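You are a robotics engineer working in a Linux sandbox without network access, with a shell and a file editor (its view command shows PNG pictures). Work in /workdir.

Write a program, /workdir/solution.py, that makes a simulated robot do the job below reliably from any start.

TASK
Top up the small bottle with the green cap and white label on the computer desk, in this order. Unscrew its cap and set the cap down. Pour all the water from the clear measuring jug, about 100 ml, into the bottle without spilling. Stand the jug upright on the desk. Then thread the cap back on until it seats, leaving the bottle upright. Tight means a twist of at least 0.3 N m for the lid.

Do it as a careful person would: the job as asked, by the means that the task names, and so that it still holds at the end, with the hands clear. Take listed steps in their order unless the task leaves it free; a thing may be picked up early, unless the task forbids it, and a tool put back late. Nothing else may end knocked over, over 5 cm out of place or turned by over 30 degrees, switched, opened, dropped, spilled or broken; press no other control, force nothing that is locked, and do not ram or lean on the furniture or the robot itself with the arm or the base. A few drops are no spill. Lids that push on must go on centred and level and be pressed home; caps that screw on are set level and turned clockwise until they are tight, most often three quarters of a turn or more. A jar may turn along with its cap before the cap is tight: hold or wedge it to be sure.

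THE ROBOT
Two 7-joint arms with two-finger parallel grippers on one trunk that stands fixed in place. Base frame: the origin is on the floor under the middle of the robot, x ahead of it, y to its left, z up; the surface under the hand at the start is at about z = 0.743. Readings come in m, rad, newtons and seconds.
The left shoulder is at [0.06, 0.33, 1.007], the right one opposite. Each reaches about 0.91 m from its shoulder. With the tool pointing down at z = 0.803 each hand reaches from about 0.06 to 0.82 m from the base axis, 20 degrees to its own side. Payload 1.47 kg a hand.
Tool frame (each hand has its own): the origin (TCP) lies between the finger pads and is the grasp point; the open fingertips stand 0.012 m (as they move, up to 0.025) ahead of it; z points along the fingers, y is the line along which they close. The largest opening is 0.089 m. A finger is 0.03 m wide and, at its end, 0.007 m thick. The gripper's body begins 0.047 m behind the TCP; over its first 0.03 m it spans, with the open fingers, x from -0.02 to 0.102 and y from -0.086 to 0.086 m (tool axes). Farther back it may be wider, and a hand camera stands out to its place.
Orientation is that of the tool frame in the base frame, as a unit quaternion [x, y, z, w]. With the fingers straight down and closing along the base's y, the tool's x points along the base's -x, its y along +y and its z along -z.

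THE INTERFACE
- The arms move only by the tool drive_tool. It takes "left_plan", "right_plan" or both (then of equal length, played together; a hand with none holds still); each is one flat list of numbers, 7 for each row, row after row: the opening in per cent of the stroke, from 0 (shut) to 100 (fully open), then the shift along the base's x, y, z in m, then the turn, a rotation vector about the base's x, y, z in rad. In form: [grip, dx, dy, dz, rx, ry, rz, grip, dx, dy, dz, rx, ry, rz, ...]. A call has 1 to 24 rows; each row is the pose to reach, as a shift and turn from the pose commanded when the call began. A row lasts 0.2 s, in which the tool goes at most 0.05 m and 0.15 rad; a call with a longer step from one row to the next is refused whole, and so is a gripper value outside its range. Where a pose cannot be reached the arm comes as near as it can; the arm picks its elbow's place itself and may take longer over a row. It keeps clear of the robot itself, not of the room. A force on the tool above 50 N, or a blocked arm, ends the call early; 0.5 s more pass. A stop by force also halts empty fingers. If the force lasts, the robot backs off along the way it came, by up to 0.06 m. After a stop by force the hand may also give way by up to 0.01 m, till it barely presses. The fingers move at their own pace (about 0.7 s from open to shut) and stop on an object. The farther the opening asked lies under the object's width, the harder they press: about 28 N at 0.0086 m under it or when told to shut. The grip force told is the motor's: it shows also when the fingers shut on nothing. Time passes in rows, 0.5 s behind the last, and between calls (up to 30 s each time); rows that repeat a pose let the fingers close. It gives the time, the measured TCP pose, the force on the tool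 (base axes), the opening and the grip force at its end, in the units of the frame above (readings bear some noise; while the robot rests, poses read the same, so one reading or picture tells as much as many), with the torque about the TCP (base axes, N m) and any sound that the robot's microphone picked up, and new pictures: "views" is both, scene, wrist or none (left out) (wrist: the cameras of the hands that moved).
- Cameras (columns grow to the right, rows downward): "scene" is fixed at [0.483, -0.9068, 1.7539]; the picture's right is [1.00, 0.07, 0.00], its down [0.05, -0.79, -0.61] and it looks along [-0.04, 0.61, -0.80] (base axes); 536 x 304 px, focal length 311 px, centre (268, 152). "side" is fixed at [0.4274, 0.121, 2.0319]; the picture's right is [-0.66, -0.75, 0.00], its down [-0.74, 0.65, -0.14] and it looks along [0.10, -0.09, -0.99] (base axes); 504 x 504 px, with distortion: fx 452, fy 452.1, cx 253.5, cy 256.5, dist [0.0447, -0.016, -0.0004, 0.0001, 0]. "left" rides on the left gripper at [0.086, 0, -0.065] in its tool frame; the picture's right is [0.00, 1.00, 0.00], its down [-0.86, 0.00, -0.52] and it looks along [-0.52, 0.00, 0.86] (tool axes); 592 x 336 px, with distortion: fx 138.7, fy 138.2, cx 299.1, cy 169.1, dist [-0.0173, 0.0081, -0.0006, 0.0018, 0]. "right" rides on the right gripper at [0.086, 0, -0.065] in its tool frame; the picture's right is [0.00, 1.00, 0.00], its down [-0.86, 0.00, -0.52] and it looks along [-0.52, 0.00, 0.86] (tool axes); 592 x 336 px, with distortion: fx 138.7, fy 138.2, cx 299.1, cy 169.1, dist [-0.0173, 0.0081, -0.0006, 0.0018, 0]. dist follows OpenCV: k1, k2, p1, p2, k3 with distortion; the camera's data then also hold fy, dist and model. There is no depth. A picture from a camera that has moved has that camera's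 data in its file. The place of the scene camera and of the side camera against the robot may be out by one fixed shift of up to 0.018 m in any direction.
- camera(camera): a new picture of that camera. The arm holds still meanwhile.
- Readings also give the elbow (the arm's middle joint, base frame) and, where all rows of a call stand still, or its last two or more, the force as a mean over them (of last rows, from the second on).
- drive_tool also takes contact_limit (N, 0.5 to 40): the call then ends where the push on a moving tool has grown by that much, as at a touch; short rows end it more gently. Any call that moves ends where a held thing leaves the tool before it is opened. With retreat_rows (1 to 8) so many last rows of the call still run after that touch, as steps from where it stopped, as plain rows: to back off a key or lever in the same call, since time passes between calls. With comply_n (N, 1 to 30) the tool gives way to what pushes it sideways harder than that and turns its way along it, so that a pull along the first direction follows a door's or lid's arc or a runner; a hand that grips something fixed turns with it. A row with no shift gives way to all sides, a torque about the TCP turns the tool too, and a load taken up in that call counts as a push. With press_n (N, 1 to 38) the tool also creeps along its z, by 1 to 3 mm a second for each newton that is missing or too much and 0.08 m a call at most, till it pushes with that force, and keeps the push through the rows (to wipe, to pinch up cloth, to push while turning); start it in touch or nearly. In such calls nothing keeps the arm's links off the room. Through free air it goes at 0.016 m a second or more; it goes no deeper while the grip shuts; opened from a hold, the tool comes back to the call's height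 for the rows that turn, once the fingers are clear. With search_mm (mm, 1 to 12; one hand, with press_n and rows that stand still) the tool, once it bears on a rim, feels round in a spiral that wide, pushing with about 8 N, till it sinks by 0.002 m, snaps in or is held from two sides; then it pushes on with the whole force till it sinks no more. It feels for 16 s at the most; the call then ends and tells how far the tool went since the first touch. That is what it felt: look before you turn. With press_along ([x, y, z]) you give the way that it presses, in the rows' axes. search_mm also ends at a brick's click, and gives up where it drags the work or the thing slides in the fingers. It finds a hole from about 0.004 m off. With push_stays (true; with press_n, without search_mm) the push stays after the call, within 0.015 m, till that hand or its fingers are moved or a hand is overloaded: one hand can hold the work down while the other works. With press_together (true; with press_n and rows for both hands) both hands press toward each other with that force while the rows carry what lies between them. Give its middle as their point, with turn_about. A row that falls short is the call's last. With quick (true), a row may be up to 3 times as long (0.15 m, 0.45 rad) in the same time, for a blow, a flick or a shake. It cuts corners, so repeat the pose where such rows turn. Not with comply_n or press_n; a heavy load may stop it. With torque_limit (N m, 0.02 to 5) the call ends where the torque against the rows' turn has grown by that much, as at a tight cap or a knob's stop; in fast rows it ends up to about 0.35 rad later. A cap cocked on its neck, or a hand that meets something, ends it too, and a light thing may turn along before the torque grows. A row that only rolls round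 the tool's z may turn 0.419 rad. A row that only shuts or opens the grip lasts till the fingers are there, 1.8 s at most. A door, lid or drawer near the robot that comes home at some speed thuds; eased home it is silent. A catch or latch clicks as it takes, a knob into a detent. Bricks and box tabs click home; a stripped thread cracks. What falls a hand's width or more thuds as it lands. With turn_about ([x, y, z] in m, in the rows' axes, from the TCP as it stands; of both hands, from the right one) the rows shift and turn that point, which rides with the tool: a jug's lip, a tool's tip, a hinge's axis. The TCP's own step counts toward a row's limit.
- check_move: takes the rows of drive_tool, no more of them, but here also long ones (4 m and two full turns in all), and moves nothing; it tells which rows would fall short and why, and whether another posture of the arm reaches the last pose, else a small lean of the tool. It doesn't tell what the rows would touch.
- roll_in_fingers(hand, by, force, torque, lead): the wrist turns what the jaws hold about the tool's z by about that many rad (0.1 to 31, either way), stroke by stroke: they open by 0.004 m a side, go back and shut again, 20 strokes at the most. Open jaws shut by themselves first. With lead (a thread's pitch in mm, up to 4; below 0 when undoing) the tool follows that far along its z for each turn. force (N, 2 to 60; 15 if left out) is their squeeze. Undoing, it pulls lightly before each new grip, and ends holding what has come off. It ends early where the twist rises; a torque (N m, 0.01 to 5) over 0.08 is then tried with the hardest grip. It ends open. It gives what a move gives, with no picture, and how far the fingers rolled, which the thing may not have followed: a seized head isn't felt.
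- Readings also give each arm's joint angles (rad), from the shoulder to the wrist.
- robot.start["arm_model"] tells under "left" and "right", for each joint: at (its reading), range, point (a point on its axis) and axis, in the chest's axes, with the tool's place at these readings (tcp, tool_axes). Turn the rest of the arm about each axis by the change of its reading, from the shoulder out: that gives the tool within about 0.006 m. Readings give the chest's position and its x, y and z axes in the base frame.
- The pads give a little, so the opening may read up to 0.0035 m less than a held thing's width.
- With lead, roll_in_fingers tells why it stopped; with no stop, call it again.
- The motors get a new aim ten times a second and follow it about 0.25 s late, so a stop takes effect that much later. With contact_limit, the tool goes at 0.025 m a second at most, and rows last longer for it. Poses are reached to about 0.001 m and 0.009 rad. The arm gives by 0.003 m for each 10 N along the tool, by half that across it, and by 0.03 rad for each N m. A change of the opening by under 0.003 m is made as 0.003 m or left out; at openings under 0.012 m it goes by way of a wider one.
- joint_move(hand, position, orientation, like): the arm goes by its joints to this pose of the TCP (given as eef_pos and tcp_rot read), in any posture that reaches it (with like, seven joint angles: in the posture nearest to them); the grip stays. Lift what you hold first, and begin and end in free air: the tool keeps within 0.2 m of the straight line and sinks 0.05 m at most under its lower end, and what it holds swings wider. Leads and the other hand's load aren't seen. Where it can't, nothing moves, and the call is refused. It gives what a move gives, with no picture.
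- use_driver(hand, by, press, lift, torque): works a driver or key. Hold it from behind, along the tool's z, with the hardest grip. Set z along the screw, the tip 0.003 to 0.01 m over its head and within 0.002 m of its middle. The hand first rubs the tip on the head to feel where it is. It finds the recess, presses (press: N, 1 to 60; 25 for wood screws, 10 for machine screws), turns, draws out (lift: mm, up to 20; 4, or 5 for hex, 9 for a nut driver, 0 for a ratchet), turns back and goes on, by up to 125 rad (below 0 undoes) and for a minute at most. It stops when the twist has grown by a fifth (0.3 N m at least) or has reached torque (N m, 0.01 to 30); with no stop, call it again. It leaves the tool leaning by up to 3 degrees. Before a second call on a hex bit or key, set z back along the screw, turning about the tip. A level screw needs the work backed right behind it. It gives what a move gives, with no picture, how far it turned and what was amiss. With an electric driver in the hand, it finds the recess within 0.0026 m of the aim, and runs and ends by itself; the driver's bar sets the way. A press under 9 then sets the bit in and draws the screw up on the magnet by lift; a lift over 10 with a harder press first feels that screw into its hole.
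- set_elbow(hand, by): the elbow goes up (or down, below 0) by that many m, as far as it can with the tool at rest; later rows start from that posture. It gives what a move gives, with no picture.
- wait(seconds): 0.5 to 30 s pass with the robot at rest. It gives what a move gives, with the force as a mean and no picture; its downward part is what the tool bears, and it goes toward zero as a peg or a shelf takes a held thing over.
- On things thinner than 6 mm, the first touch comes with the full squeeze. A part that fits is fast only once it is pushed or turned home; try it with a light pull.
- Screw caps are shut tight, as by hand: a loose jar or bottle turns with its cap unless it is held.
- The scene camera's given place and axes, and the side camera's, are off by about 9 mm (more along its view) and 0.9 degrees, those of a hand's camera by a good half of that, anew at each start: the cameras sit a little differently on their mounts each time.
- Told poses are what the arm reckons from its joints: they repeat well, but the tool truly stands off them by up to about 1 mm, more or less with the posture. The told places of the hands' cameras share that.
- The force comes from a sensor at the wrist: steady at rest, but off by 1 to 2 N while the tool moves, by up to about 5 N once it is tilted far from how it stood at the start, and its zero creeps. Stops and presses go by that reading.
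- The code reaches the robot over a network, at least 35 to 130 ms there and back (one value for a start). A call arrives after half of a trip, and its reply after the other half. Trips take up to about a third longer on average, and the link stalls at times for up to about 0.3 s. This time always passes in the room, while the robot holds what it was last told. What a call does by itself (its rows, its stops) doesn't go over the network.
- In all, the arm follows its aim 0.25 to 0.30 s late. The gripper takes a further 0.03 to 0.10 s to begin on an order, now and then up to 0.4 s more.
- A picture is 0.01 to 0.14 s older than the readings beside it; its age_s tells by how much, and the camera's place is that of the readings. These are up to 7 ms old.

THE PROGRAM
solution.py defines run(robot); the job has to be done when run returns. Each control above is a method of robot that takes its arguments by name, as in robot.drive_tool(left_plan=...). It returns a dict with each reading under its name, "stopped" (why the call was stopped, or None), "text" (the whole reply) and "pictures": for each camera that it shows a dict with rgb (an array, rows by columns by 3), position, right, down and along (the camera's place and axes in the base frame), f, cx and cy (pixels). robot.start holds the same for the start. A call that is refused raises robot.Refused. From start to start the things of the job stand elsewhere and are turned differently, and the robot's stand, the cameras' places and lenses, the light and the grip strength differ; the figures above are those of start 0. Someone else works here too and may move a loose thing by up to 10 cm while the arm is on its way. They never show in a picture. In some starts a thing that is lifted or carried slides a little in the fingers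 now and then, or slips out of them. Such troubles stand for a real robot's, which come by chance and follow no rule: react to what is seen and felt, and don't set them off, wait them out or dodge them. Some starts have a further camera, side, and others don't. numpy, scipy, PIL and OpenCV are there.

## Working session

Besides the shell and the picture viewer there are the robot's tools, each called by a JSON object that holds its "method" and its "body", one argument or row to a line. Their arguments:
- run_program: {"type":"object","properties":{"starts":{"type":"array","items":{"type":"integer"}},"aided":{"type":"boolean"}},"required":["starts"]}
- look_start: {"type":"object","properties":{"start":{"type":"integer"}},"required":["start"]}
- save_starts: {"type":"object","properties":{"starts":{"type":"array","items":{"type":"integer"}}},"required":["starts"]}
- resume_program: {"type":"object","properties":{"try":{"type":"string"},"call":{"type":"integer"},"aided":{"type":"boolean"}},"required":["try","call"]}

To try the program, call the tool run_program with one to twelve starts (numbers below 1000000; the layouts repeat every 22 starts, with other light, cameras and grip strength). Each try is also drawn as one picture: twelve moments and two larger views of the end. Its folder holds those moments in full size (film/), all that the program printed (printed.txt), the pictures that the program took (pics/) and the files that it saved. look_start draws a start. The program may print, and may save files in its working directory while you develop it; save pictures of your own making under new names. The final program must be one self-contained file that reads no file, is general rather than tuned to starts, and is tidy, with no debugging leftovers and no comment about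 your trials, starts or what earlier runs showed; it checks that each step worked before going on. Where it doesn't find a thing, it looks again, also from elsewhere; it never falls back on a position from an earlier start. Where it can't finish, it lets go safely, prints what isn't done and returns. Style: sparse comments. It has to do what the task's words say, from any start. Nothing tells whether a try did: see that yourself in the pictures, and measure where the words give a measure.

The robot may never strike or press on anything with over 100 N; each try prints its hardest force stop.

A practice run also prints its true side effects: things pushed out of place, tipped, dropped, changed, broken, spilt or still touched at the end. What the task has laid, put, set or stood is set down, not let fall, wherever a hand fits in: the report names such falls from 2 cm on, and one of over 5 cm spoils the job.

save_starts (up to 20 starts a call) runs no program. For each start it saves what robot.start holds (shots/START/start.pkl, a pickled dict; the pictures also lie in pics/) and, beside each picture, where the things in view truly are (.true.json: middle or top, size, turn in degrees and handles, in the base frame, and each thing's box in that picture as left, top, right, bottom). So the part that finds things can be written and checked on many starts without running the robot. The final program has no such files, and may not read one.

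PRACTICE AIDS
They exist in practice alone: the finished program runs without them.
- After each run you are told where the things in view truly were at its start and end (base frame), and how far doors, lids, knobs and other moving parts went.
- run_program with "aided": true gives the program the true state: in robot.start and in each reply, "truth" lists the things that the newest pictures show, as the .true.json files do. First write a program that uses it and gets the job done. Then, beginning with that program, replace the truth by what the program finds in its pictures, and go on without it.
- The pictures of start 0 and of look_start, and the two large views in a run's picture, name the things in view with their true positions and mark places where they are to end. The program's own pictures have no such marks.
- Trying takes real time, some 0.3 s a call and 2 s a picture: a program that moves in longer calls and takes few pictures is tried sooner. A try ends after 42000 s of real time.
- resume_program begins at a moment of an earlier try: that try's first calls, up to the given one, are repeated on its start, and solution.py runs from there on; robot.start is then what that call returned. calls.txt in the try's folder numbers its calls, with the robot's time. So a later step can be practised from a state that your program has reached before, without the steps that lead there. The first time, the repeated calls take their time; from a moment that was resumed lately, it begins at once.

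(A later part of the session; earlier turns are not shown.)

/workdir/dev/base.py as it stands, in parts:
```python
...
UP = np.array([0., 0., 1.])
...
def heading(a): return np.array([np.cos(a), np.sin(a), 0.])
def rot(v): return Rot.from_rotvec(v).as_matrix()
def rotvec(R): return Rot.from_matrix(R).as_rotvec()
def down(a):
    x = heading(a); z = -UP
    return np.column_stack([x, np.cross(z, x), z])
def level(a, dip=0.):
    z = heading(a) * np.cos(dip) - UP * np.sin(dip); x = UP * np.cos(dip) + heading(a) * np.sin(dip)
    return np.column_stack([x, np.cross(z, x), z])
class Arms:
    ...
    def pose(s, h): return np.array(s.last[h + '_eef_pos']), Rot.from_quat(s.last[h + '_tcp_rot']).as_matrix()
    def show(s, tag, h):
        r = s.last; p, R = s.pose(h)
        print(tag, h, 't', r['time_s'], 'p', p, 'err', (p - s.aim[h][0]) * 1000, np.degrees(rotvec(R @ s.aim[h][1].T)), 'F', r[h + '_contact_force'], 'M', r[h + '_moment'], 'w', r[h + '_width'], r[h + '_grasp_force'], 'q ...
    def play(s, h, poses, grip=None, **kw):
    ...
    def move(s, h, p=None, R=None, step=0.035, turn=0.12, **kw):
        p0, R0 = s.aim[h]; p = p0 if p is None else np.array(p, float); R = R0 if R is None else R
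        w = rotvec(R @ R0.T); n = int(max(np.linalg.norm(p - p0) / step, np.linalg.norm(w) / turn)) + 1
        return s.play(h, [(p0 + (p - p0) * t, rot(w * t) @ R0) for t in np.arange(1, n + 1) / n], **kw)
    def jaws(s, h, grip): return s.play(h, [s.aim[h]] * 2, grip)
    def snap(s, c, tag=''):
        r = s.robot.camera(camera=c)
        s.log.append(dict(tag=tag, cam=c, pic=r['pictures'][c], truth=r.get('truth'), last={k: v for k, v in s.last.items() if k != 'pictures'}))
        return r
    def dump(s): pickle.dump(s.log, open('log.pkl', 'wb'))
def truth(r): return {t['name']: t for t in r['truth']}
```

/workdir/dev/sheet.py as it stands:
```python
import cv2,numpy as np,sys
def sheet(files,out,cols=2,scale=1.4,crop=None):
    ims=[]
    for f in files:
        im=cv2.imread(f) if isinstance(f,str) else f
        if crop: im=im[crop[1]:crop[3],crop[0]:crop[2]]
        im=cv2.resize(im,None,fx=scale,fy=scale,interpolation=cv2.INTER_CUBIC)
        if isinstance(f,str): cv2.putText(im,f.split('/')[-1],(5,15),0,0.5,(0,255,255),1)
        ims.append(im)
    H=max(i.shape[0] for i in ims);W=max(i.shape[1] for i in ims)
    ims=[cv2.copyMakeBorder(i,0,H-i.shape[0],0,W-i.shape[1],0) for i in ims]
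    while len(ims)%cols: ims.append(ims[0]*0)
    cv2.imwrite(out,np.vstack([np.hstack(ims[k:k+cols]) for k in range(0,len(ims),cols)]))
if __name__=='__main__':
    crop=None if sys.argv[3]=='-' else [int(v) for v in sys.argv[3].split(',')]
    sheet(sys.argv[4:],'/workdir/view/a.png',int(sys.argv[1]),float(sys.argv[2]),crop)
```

View /workdir/view/a.png

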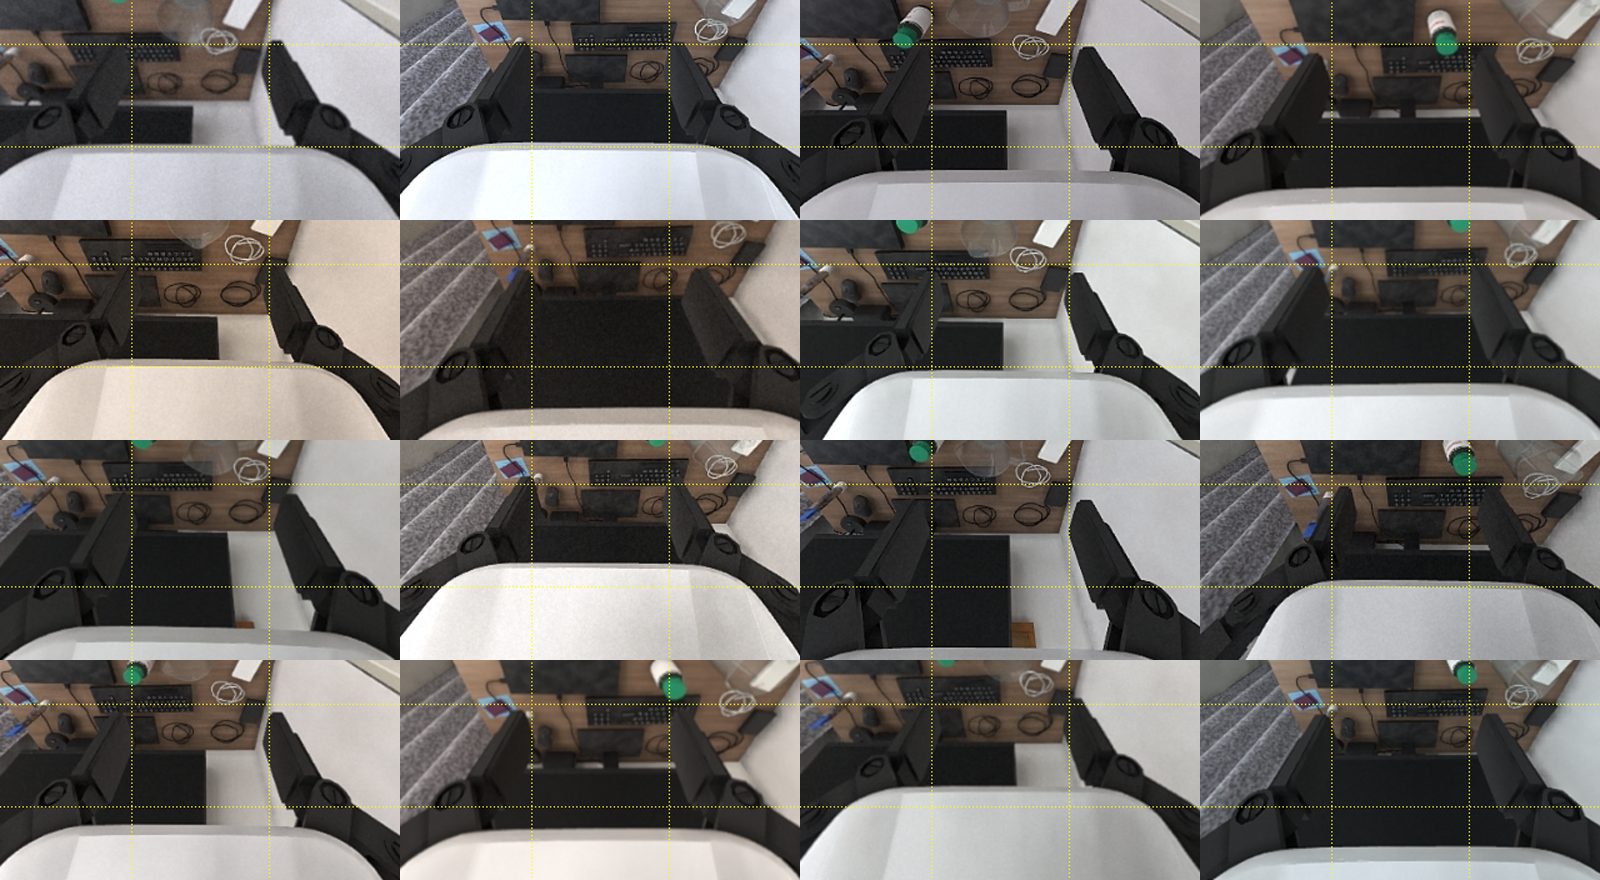

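```bash
cd /workdir; cat > dev/kin.py <<'E'
from base import *
S0=pickle.load(open('/workdir/shots/0/start.pkl','rb'))
class Arm:
    def __init__(s,h):
        m=S0['arm_model'][h]; s.at=np.array(m['at']); s.pt=np.array(m['point'])+S0['chest position']; s.ax=np.array(m['axis']); s.ax/=np.linalg.norm(s.ax,axis=1)[:,None]
        s.tcp=np.array(m['tcp'])+S0['chest position']; s.R=np.array(m['tool_axes']).T; s.rng=np.array(m['range'])
    def fk(s,q):
        R=np.eye(3);t=np.zeros(3);P=[];Ax=[]
        Rs=Rot.from_rotvec(s.ax*(np.array(q)-s.at)[:,None]).as_matrix()
        for i in range(7):
            P.append(R@s.pt[i]+t);Ax.append(R@s.ax[i])
            t=t+R@(s.pt[i]-Rs[i]@s.pt[i]);R=R@Rs[i]
        return R@s.tcp+t,R@s.R,np.array(P),np.array(Ax)
    def ik(s,p,R,q,it=30):
        q=np.array(q,float)
        for _ in range(it):
            p0,R0,P,Ax=s.fk(q);e=np.r_[p-p0,rotvec(R@R0.T)*.3]
            if np.linalg.norm(e)<1e-4:break
            J=np.vstack([np.cross(Ax,p0-P).T,Ax.T*.3])
            d=J.T@np.linalg.solve(J@J.T+1e-4*np.eye(6),e);q+=d*min(1,.3/np.abs(d).max())
        return q
    def path(s,q,p,R,n=20):
        p0,R0,_,_=s.fk(q);w=rotvec(R@R0.T)
        for t in np.arange(1,n+1)/n: q=s.ik(p0+(p-p0)*t,rot(w*t)@R0,q)
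        return q
L=Arm('left');Rr=Arm('right')
if __name__=='__main__':
    print(Rr.fk([2.59, -1.574, -2.337, 2.546, -0.833, -1.206, -1.145])[:3])
    for b in [(.353,-.03),(.419,-.005),(.569,-.161),(.506,.027),(.641,-.02),(.416,-.074),(.40,-.16)]:
        b=np.array([*b,.81])
        for h in (70,90):
            a=np.radians(h)
            q=Rr.path(Rr.at,b-heading(a)*.08+UP*.2,down(np.pi))
            q0=q.copy()
            for s in (1,):
                q=Rr.path(q0,b-heading(a)*.08+UP*.2,down(a))
                q=Rr.path(q,b-heading(a)*.08+UP*.1,level(a,.1));q1=Rr.path(q,b-heading(a)*.08,level(a,.1));q=Rr.path(q1,b,level(a,.1))
                print('R',b[:2],h,q1.round(2),q.round(2),Rr.fk(q)[2][[3,5]].round(2).tolist())
        for d in (160,180):
            a=np.radians(d); tip=b+UP*.075; ax=np.cross(UP,heading(a))
            q=L.at
            for t in (0,35,70,105):
                Rt=rot(ax*np.radians(t))
                q=L.path(q,tip+Rt@(-heading(a)*.16-UP*.02),Rt@down(a))
                if t in(0,105):print('   L',d,t,q.round(2),L.fk(q)[2][[3,5]].round(2).tolist())
E
cd dev; python3 kin.py
```

```text
(array([ 0.4192, -0.0051,  0.8236]), array([[ 0.0011,  0.8204,  0.5718],
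       [ 0.0012, -0.5718,  0.8204],
       [ 1.    , -0.0002, -0.0016]]), array([[ 0.0601, -0.3301,  1.0068],
       [ 0.0601, -0.3301,  1.0068],
       [ 0.3096, -0.4837,  1.0059],
       [ 0.3294, -0.4515,  0.9695],
       [ 0.2211, -0.1681,  0.7926],
       [ 0.2211, -0.1681,  0.7926],
       [ 0.3335, -0.128 ,  0.8238]]))
R [ 0.353 -0.03 ] 70 [ 1.38 -1.62 -2.36  3.01 -0.06 -0.09 -2.3 ] [ 1.76 -1.92 -2.25  2.87 -0.05 -0.43 -2.27] [[0.15, -0.58, 0.88], [0.22, -0.24, 0.88]]
R [ 0.353 -0.03 ] 90 [ 1.68 -1.33 -2.05  2.7   0.42  0.45 -2.41] [ 1.91 -1.55 -2.    2.68  0.47  0.14 -2.44] [[0.2, -0.59, 0.99], [0.3, -0.27, 0.89]]
   L 160 0 [ 1.09  0.6  -0.42  1.57  0.27  1.04 -2.9 ] [[0.17, 0.16, 1.22], [0.44, -0.04, 1.11]]
   L 160 105 [ 1.85 -0.2  -0.46  2.81 -2.19  1.62 -0.49] [[0.09, 0.34, 1.3], [0.1, 0.1, 1.05]]
   L 180 0 [ 1.07  0.51 -0.47  1.71  0.27  0.98 -2.64] [[0.17, 0.18, 1.24], [0.45, 0.01, 1.11]]
   L 180 105 [ 1.91  0.08 -0.39  2.51 -1.74  1.74 -0.56] [[0.05, 0.25, 1.29], [0.08, 0.01, 1.04]]
R [ 0.419 -0.005] 70 [ 1.64 -1.75 -2.21  2.82 -0.15 -0.18 -2.07] [ 1.99 -1.91 -2.08  2.66 -0.13 -0.4  -2.04] [[0.21, -0.55, 0.88], [0.27, -0.21, 0.87]]
R [ 0.419 -0.005] 90 [ 2.01 -1.15 -2.04  2.45  0.89  0.6  -2.65] [ 2.2  -1.33 -1.95  2.39  1.03  0.36 -2.76] [[0.27, -0.54, 1.06], [0.39, -0.24, 0.9]]
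   L 160 0 [ 0.97  0.73 -0.45  1.36  0.33  1.13 -3.02] [[0.21, 0.15, 1.19], [0.5, -0.02, 1.11]]
   L 160 105 [ 2.53  1.72 -1.39  2.83  0.54 -0.67 -1.78] [[-0.15, 0.12, 0.95], [0.2, 0.15, 0.97]]
   L 180 0 [ 0.95  0.65 -0.5   1.5   0.34  1.07 -2.77] [[0.21, 0.17, 1.21], [0.51, 0.02, 1.11]]
   L 180 105 [ 2.71  1.61 -1.68  2.59 -1.01  0.21 -0.66] [[-0.18, 0.16, 1.0], [0.14, 0.04, 1.04]]
R [ 0.569 -0.161] 70 [ 1.69 -1.39 -1.99  2.28  0.51  0.51 -2.32] [ 1.88 -1.51 -1.92  2.24  0.56  0.31 -2.35] [[0.2, -0.6, 1.01], [0.44, -0.37, 0.89]]
R [ 0.569 -0.161] 90 [ 0.18  0.99 -0.61  1.74  1.59  2.01 -2.69] [ 0.31  0.92 -0.55  1.83  1.68  1.89 -2.67] [[0.32, -0.28, 1.15], [0.53, -0.4, 0.9]]
   L 160 0 [ 0.69  1.25  0.    0.44 -0.    1.35 -2.8 ] [[0.29, 0.14, 1.05], [0.56, -0.08, 1.09]]
   L 160 105 [ 1.94  1.82 -1.59  2.03  0.57 -0.43 -1.84] [[0.01, 0.05, 0.93], [0.35, -0.0, 0.96]]
   L 180 0 [ 0.63  1.25  0.    0.43 -0.    1.37 -2.51] [[0.3, 0.16, 1.05], [0.58, -0.05, 1.09]]
   L 180 105 [ 0.51  2.02 -1.01 -1.05 -0.9   1.32 -1.71] [[0.3, 0.25, 0.85], [0.31, -0.09, 0.97]]
R [0.506 0.027] 70 [ 1.92 -1.84 -1.89  2.51  0.5  -0.18 -2.48] [ 2.21 -1.99 -1.78  2.34  0.45 -0.31 -2.47] [[0.26, -0.51, 0.88], [0.38, -0.18, 0.89]]
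R [0.506 0.027] 90 [ 0.66  0.82 -0.61  2.1   1.88  1.81 -2.73] [ 0.76  0.81 -0.53  2.05  2.01  1.68 -2.68] [[0.25, -0.18, 1.18], [0.47, -0.21, 0.9]]
   L 160 0 [ 0.76  0.99 -0.46  0.9   0.4   1.32 -3.1 ] [[0.27, 0.16, 1.13], [0.59, 0.0, 1.11]]
   L 160 105 [ 1.64  0.75 -0.9   2.55  0.6  -1.47 -2.7 ] [[0.09, 0.1, 1.2], [0.29, 0.14, 0.91]]
   L 180 0 [ 0.75  0.91 -0.51  1.08  0.42  1.25 -2.87] [[0.27, 0.17, 1.15], [0.59, 0.05, 1.11]]
   L 180 105 [ 2.35  1.87 -1.46  2.59  0.57 -0.24 -1.83] [[-0.1, 0.09, 0.92], [0.25, 0.1, 0.96]]
R [ 0.641 -0.02 ] 70 [ 0.58  0.85 -0.58  2.02  2.16  1.65 -2.62] [ 0.65  0.9  -0.51  1.87  2.27  1.5  -2.56] [[0.28, -0.19, 1.15], [0.52, -0.23, 0.9]]
R [ 0.641 -0.02 ] 90 [ 0.3   1.04 -0.44  1.54  1.78  1.76 -2.5 ] [ 0.4   1.03 -0.38  1.52  1.86  1.63 -2.47] [[0.32, -0.24, 1.12], [0.59, -0.26, 0.89]]
   L 160 0 [ 0.51  1.34  0.    0.24  0.    1.5  -2.98] [[0.32, 0.19, 1.02], [0.62, 0.02, 1.09]]
   L 160 105 [ 0.43  2.5  -0.11 -1.31 -0.97  0.22 -2.17] [[0.18, 0.28, 0.74], [0.43, 0.12, 0.94]]
   L 180 0 [ 0.44  1.15 -0.    0.6   0.    1.34 -2.7 ] [[0.32, 0.21, 1.08], [0.64, 0.06, 1.09]]
   L 180 105 [ 1.83  1.95 -1.8   2.13 -0.31 -0.23 -0.97] [[0.04, 0.05, 0.91], [0.37, 0.04, 1.02]]
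R [ 0.416 -0.074] 70 [ 1.38 -1.57 -2.16  2.84  0.06  0.11 -2.21] [ 1.71 -1.79 -2.1   2.75  0.06 -0.18 -2.19] [[0.14, -0.6, 0.92], [0.28, -0.28, 0.88]]
R [ 0.416 -0.074] 90 [ 1.78 -1.18 -2.06  2.47  0.56  0.7  -2.45] [ 1.95 -1.33 -1.99  2.49  0.65  0.44 -2.49] [[0.21, -0.58, 1.06], [0.37, -0.31, 0.89]]
   L 160 0 [ 0.95  0.91 -0.39  1.03  0.32  1.25 -2.9 ] [[0.23, 0.13, 1.15], [0.5, -0.09, 1.11]]
   L 160 105 [ 2.55  1.8  -1.44  2.64  0.55 -0.45 -1.81] [[-0.15, 0.13, 0.93], [0.2, 0.08, 0.96]]
   L 180 0 [ 0.95  0.79 -0.44  1.26  0.34  1.16 -2.65] [[0.22, 0.15, 1.18], [0.51, -0.04, 1.11]]
   L 180 105 [ 2.63  1.66 -1.64  2.41 -0.6   0.27 -1.  ] [[-0.17, 0.14, 0.98], [0.14, -0.01, 1.02]]
R [ 0.4  -0.16] 70 [ 1.11 -1.37 -2.14  2.8   0.05  0.49 -2.2 ] [ 1.38 -1.56 -2.13  2.8   0.07  0.16 -2.19] [[0.05, -0.63, 0.98], [0.26, -0.37, 0.88]]
R [ 0.4  -0.16] 90 [ 1.53 -1.19 -2.09  2.44  0.29  0.91 -2.3 ] [ 1.66 -1.28 -2.05  2.53  0.35  0.65 -2.32] [[0.13, -0.61, 1.07], [0.34, -0.4, 0.89]]
   L 160 0 [ 0.88  1.16 -0.14  0.55  0.13  1.43 -2.69] [[0.25, 0.11, 1.08], [0.49, -0.15, 1.11]]
   L 160 105 [ 2.53  1.93 -1.74  2.39 -0.48 -0.18 -0.9 ] [[-0.14, 0.13, 0.91], [0.16, -0.01, 1.03]]
   L 180 0 [ 0.94  1.01 -0.37  0.84  0.32  1.33 -2.49] [[0.24, 0.12, 1.12], [0.5, -0.11, 1.11]]
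   L 180 105 [ 2.53  1.52 -1.58  2.1  -0.65  0.51 -1.02] [[-0.15, 0.12, 1.02], [0.13, -0.1, 1.02]]
```

```bash
cd /workdir; cat > dev/e2.py <<'E'
def extra(r): print('   >>', [l for l in r['text'].split('\n') if not l.startswith(('left_', 'right_', 'chest', 'time'))])
def run(robot):
    A = Arms(robot); T = truth(robot.start)
    b = np.array(T['vitamin bottle']['centre']); j = np.array(T['measuring jug']['centre'])
    top = np.array([b[0], b[1], 0.869])
    try:
        a = np.radians(90); hold = np.array([b[0], b[1], 0.812])
        p = hold - heading(a) * 0.12 + UP * 0.2; R = level(a, 0.1)
        A.last = robot.joint_move(hand='right', position=p.tolist(), orientation=Rot.from_matrix(R).as_quat().tolist(), like=[0.3, 0.3, -0.2, 2.3, 1.6, 1.7, -2.6]); A.aim['right'] = (p, R); A.show('jm', 'right'); extra(A.last)
        A.move('left', [b[0], b[1] + 0.06, 0.95]); A.play('left', [A.aim['left']] * 2); A.snap('right', 'profile'); A.snap('scene')
        A.move('right', hold - heading(a) * 0.12 + UP * 0.07); A.play('right', [A.aim['right']] * 2); A.show('lvl', 'right'); A.snap('right', 'cal')
        A.move('right', hold - heading(a) * 0.07, contact_limit=6); A.play('right', [A.aim['right']] * 2); A.show('lvl', 'right'); A.snap('right', 'cal'); extra(A.last)
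        A.move('right', hold, contact_limit=6); A.show('lvl', 'right'); extra(A.last)
        A.jaws('right', 0); A.show('shut', 'right'); A.snap('right', 'held'); A.snap('scene'); A.snap('side')
        for yaw, off, z in [(180, 0.03, 0.16), (180, 0.03, 0.05), (240, 0.03, 0.06), (300, 0.03, 0.06), (360, 0.03, 0.06), (360, 0.0, 0.035)]:
            A.move('left', top - heading(np.radians(yaw)) * off + UP * z, down(np.radians(yaw))); A.play('left', [A.aim['left']] * 2); A.show('cal', 'left'); A.snap('left', 'cal')
        A.move('left', top + UP * 0.035, down(np.radians(270))); A.snap('right', 'over')
        A.jaws('left', 70); A.snap('right', 'over')
        A.move('left', top + UP * 0.005, contact_limit=6); A.show('down', 'left'); A.snap('right', 'down')
        A.jaws('left', 0); A.show('shut', 'left'); A.show('shut', 'right'); A.snap('right', 'shut'); A.snap('left', 'shut'); A.snap('scene')
        for k in range(6):
            A.move('left', None, rot(UP * 0.15) @ A.aim['left'][1], turn=0.05); A.show('turn', 'left')
            print('    R', A.last['right_contact_force'], A.last['right_moment'])
        T = truth(A.snap('right', 'turned')); print(T['lid'], T['vitamin bottle'])
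        A.last = robot.roll_in_fingers(hand='left', by=-15, force=28, lead=-3); A.aim['left'] = A.pose('left'); A.show('roll', 'left'); extra(A.last)
        T = truth(A.snap('right', 'rolled')); print(T['lid'], T['vitamin bottle']); A.snap('left', 'rolled')
        A.move('left', A.aim['left'][0] + UP * 0.04, contact_limit=6); A.show('lift', 'left')
        T = truth(A.snap('right', 'lift')); print(T.get('lid'), T['vitamin bottle']); A.snap('left', 'lift')
    finally:
        A.dump()
E
cat dev/base.py dev/e2.py > solution.py
```

```text
(no output)
```

{"method": "run_program", "body": {
  "starts": [5],
  "aided": true
}}

```text
start 5: the program ran to its end; ended at 100 s after 57 calls; force stops 0; side effects: vitamins is still touched; vitamins/cap is still touched; picture: runs/004_start5/film.png
truly, at the start (base frame, m): vitamin bottle middle [0.488, -0.039, 0.804], turned -39.0 degrees; measuring jug middle [0.488, 0.139, 0.815], turned 74.0 degrees; desk top top [0.67, -0.09, 0.743], turned 0.0 degrees; lid middle [0.488, -0.039, 0.859], turned -39.0 degrees; laptop lid middle [0.485, -0.295, 0.761], turned to -0.0 degrees (shut 0.0, open 112.0); laptop middle [0.488, -0.295, 0.749], turned -91.0 degrees
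truly, at the end (base frame, m): vitamin bottle middle [0.489, -0.038, 0.806], turned -40.0 degrees; measuring jug middle [0.488, 0.139, 0.815], turned 74.0 degrees; desk top top [0.67, -0.09, 0.743], turned 0.0 degrees; lid middle [0.489, -0.038, 0.91], turned -32.0 degrees; computer space key middle [0.635, 0.024, 0.76], slid to -0.0 (shut 0.0, open 0.003); computer m key middle [0.66, -0.023, 0.76], slid to -0.0 (shut 0.0, open 0.003); computer n key middle [0.659, -0.003, 0.76], slid to -0.0 (shut 0.0, open 0.003); computer b key middle [0.659, 0.017, 0.76], slid to -0.0 (shut 0.0, open 0.003); computer v key middle [0.658, 0.037, 0.76], slid to -0.0 (shut 0.0, open 0.003); computer k key middle [0.681, -0.037, 0.76], slid to -0.0 (shut 0.0, open 0.003); computer keyboard middle [0.678, -0.05, 0.75], turned -89.0 degrees; computer j key middle [0.68, -0.017, 0.76], slid to -0.0 (shut 0.0, open 0.003); computer l key middle [0.681, -0.057, 0.76], slid to -0.0 (shut 0.0, open 0.003); computer c key middle [0.658, 0.057, 0.76], slid to -0.0 (shut 0.0, open 0.003); computer h key middle [0.68, 0.003, 0.76], slid to -0.0 (shut 0.0, open 0.003); computer g key middle [0.68, 0.023, 0.76], slid to -0.0 (shut 0.0, open 0.003)
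truly, parts that move: laptop lid turns from 0 (shut) to 112 (open) degrees: -0 at the start, -0 to -0 on the way, -0 at the end; computer number pad 0 key slides from 0 (shut) to 3 (open) mm: -0 at the start, -0 to -0 on the way, -0 at the end; computer number pad 1 key slides from 0 (shut) to 3 (open) mm: -0 at the start, -0 to -0 on the way, -0 at the end; computer number pad 2 key slides from 0 (shut) to 3 (open) mm: -0 at the start, -0 to -0 on the way, -0 at the end; computer number pad 3 key slides from 0 (shut) to 3 (open) mm: -0 at the start, -0 to -0 on the way, -0 at the end; computer enter key slides from 0 (shut) to 3 (open) mm: -0 at the start, -0 to -0 on the way, -0 at the end; computer number pad 4 key slides from 0 (shut) to 3 (open) mm: -0 at the start, -0 to -0 on the way, -0 at the end; computer number pad 5 key slides from 0 (shut) to 3 (open) mm: -0 at the start, -0 to -0 on the way, -0 at the end
, 0.06]
turn left t 50.3 p [ 0.4883 -0.0388  0.8748] err [0.3 0.2 0.8] [ 0.      0.     -0.0489] F [-0.3, 0.7, 2.9] M [0.07, 0.0, -0.11] w 0.0451 27.6 q [1.524, 0.653, -1.0, 1.742, 0.613, 1.094, -0.803] el [0.1139, 0.132, 1.2219]  
    R [-1.8, -0.8, -0.6] [0.13, -0.04, -0.21]
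turn left t 51.7 p [ 0.4884 -0.0387  0.8749] err [0.4 0.3 0.9] [0.0535 0.1013 0.0841] F [-0.8, 0.4, 3.0] M [-0.02, 0.01, -0.04] w 0.0451 27.7 q [1.534, 0.665, -1.019, 1.74, 0.63, 1.103, -0.66] el [0.112, 0.1289, 1.2199]  
    R [-1.3, -0.8, -1.1] [0.27, -0.04, -0.27]
turn left t 52.9 p [ 0.4884 -0.0388  0.8749] err [0.4 0.2 0.9] [ 0.0457  0.1051 -0.0009] F [-0.8, 0.4, 2.9] M [0.0, -0.01, -0.04] w 0.0451 27.0 q [1.557, 0.691, -1.058, 1.737, 0.665, 1.122, -0.531] el [0.1088, 0.124, 1.216]  
    R [-1.8, -0.7, -0.9] [0.28, -0.04, -0.27]
turn left t 54.2 p [ 0.4884 -0.0388  0.875 ] err [0.4 0.2 1. ] [ 0.0377  0.1082 -0.103 ] F [-0.7, 0.7, 2.8] M [0.04, 0.0, -0.04] w 0.0451 27.6 q [1.567, 0.703, -1.075, 1.735, 0.681, 1.129, -0.394] el [0.1069, 0.121, 1.214]  
    R [-1.3, -1.1, -0.5] [0.19, -0.06, -0.27]
{'name': 'lid', 'centre': [0.488, -0.039, 0.86], 'size': [0.046, 0.046, 0.02], 'yaw': 12.0, 'tilt': 0, 'foot_top_z': [0.85, 0.87]} {'name': 'vitamin bottle', 'centre': [0.488, -0.039, 0.805], 'size': [0.062, 0.062, 0.123], 'yaw': -39.0, 'tilt': 0, 'foot_top_z': [0.743, 0.866]}
roll left t 97.0 p [ 0.4887 -0.038   0.8864] err [0. 0. 0.] [0. 0. 0.] F [-0.1, 0.2, -0.1] M [-0.02, -0.01, 0.0] w 0.0455 28.2 q [1.679, 0.887, -1.316, 1.707, 0.899, 1.286, 2.909] el [0.0849, 0.09, 1.182] STOP it has come off its thread and is still held
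   >> ['fingers rolled: -5.411', 'strokes: 5', 'stopped: it has come off its thread and is still held']
{'name': 'lid', 'centre': [0.489, -0.038, 0.871], 'size': [0.046, 0.046, 0.02], 'yaw': -32.0, 'tilt': 0, 'foot_top_z': [0.861, 0.881]} {'name': 'vitamin bottle', 'centre': [0.489, -0.038, 0.806], 'size': [0.062, 0.062, 0.123], 'yaw': -40.0, 'tilt': 0, 'foot_top_z': [0.744, 0.868]}
lift left t 99.4 p [ 0.4883 -0.0382  0.9263] err [-0.4 -0.2 -0.1] [0. 0. 0.] F [-0.2, 0.2, -0.2] M [-0.02, -0.04, 0.0] w 0.0455 27.5 q [1.686, 0.84, -1.36, 1.656, 0.843, 1.354, 2.939] el [0.0851, 0.1001, 1.1951]  
{'name': 'lid', 'centre': [0.489, -0.038, 0.91], 'size': [0.046, 0.046, 0.02], 'yaw': -32.0, 'tilt': 0, 'foot_top_z': [0.9, 0.92]} {'name': 'vitamin bottle', 'centre': [0.489, -0.038, 0.806], 'size': [0.062, 0.062, 0.123], 'yaw': -40.0, 'tilt': 0, 'foot_top_z': [0.744, 0.868]}
```

```bash
cd /workdir/runs/004_start5; head -27 printed.txt | sed 's/err \[[^]]*\] \[[^]]*\]//' | cut -c1-230; ls pics | grep png | tr '\n' ' '; cd pics; python3 /workdir/dev/sheet.py 3 1.3 90,0,500,300 $(ls *right.png | sed -n '2p;4p;5p;6p;9p;11p;12p') $(ls *left.png | sed -n '3p;5p;7p;8p;10p')
```

```text
jm right t 2.6 p [ 0.4882 -0.1592  1.0119]  F [-1.6, -0.7, -1.0] M [0.21, -0.04, -0.31] w 0.0888 0.0 q [0.159, 0.148, -0.356, 2.25, 1.396, 1.663, -2.409] el [0.1541, -0.3339, 1.2901]  
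   >> []
lvl right t 8.9 p [ 0.488  -0.1588  0.8823]  F [-1.5, -0.8, -1.0] M [0.21, -0.05, -0.3] w 0.0888 0.1 q [0.117, 0.482, -0.307, 2.213, 1.449, 1.676, -2.698] el [0.2409, -0.3253, 1.2442]  
lvl right t 14.2 p [ 0.4882 -0.109   0.812 ]  F [-1.6, -0.6, -0.9] M [0.2, -0.06, -0.31] w 0.0888 0.1 q [0.157, 0.668, -0.213, 2.157, 1.571, 1.604, -2.815] el [0.2811, -0.306, 1.2051]  
   >> ["right joints allow a turn about the tool's z of: [5.76, -0.175]"]
lvl right t 17.7 p [ 0.4876 -0.0394  0.8121]  F [-1.2, -0.6, -1.1] M [0.23, -0.04, -0.25] w 0.0888 0.0 q [0.267, 0.665, -0.147, 2.152, 1.71, 1.511, -2.8] el [0.276, -0.2789, 1.206]  
   >> ["right joints allow a turn about the tool's z of: [5.76, -0.175]"]
shut right t 19.1 p [ 0.4875 -0.0395  0.8121]  F [-1.4, -0.7, -1.0] M [0.23, -0.06, -0.28] w 0.0603 27.9 q [0.267, 0.665, -0.147, 2.152, 1.71, 1.511, -2.8] el [0.276, -0.2789, 1.206]  
cal left t 21.8 p [ 0.5176 -0.0391  1.0291]  F [0.2, 0.0, 0.0] M [0.0, 0.03, 0.0] w 0.0888 0.1 q [1.176, 0.473, -0.688, 1.337, 0.297, 1.435, -2.637] el [0.1559, 0.1859, 1.249]  
cal left t 24.4 p [ 0.5179 -0.0392  0.9191]  F [0.0, 0.1, -0.1] M [-0.01, 0.0, 0.01] w 0.0888 0.0 q [1.21, 0.525, -0.67, 1.59, 0.349, 1.148, -2.681] el [0.155, 0.1711, 1.2399]  
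cal left t 28.0 p [ 0.5034 -0.0131  0.929 ]  F [0.1, -0.2, 0.0] M [0.02, 0.01, 0.01] w 0.0888 0.0 q [1.408, 0.482, -0.902, 1.714, 0.414, 1.141, -1.709] el [0.127, 0.1741, 1.2509]  
cal left t 31.6 p [ 0.4731 -0.0131  0.9291]  F [-0.1, -0.1, 0.0] M [0.01, -0.02, 0.01] w 0.0888 0.0 q [1.658, 0.513, -1.145, 1.808, 0.511, 1.155, -0.7] el [0.094, 0.1639, 1.2519]  
cal left t 35.2 p [ 0.4583 -0.0394  0.9291]  F [-0.1, 0.0, 0.1] M [0.01, -0.01, 0.01] w 0.0888 0.1 q [1.78, 0.681, -1.307, 1.766, 0.695, 1.25, 0.284] el [0.0692, 0.129, 1.226]  
cal left t 37.4 p [ 0.4822 -0.0438  0.9063]  F [-14.7, 0.3, 8.3] M [-0.46, -0.18, -0.79] w 0.0895 0.5 q [1.653, 0.726, -1.21, 1.712, 0.744, 1.222, 0.22] el [0.0921, 0.1181, 1.2139]  
down left t 44.4 p [ 0.4881 -0.0384  0.874 ]  F [0.0, 0.1, 0.2] M [-0.01, 0.01, 0.01] w 0.0622 0.1 q [1.473, 0.607, -0.922, 1.751, 0.545, 1.063, -1.213] el [0.1209, 0.142, 1.2299]  
shut left t 46.3 p [ 0.4884 -0.0384  0.8745]  F [0.4, -0.2, 0.1] M [-0.01, -0.03, 0.01] w 0.0451 27.8 q [1.471, 0.606, -0.922, 1.751, 0.545, 1.063, -1.213] el [0.1209, 0.142, 1.2299]  
shut right t 46.3 p [ 0.4878 -0.0389  0.812 ]  F [-1.9, -0.6, -0.9] M [0.22, -0.05, -0.29] w 0.0603 27.3 q [0.267, 0.665, -0.147, 2.15, 1.71, 1.511, -2.8] el [0.2759, -0.2789, 1.206]  
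turn left t 47.8 p [ 0.488  -0.039   0.8746]  F [0.6, 1.1, 0.1] M [-0.01, -0.02, -0.54] w 0.0451 27.8 q [1.484, 0.616, -0.939, 1.749, 0.557, 1.07, -1.086] el [0.1191, 0.1401, 1.2281]  
    R [-2.0, -1.7, -1.0] [0.27, -0.06, 0.28]
turn left t 49.1 p [ 0.4882 -0.0387  0.8747]  F [-0.2, 1.2, 2.8] M [-0.04, -0.01, -0.33] w 0.0451 27.6 q [1.511, 0.641, -0.981, 1.745, 0.595, 1.087, -0.949] el [0.1149, 0.1339, 1.2239]  
    R [-1.9, -1.0, -1.2] [0.42, 0.01, 0.06]
turn left t 50.3 p [ 0.4883 -0.0388  0.8748]  F [-0.3, 0.7, 2.9] M [0.07, 0.0, -0.11] w 0.0451 27.6 q [1.524, 0.653, -1.0, 1.742, 0.613, 1.094, -0.803] el [0.1139, 0.132, 1.2219]  
    R [-1.8, -0.8, -0.6] [0.13, -0.04, -0.21]
turn left t 51.7 p [ 0.4884 -0.0387  0.8749]  F [-0.8, 0.4, 3.0] M [-0.02, 0.01, -0.04] w 0.0451 27.7 q [1.534, 0.665, -1.019, 1.74, 0.63, 1.103, -0.66] el [0.112, 0.1289, 1.2199]  
    R [-1.3, -0.8, -1.1] [0.27, -0.04, -0.27]
turn left t 52.9 p [ 0.4884 -0.0388  0.8749]  F [-0.8, 0.4, 2.9] M [0.0, -0.01, -0.04] w 0.0451 27.0 q [1.557, 0.691, -1.058, 1.737, 0.665, 1.122, -0.531] el [0.1088, 0.124, 1.216]  
    R [-1.8, -0.7, -0.9] [0.28, -0.04, -0.27]
000_left.png 000_right.png 000_scene.png 000_side.png 005_right.png 006_scene.png 009_right.png 013_right.png 017_right.png 018_scene.png 019_side.png 022_left.png 025_left.png 029_left.png 033_left.png 036_left.png 040_left.png 042_right.png 045_right.png 047_right.png 049_right.png 050_left.png 051_scene.png 059_right.png 062_right.png 063_left.png 065_right.png 066_left.png 
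```

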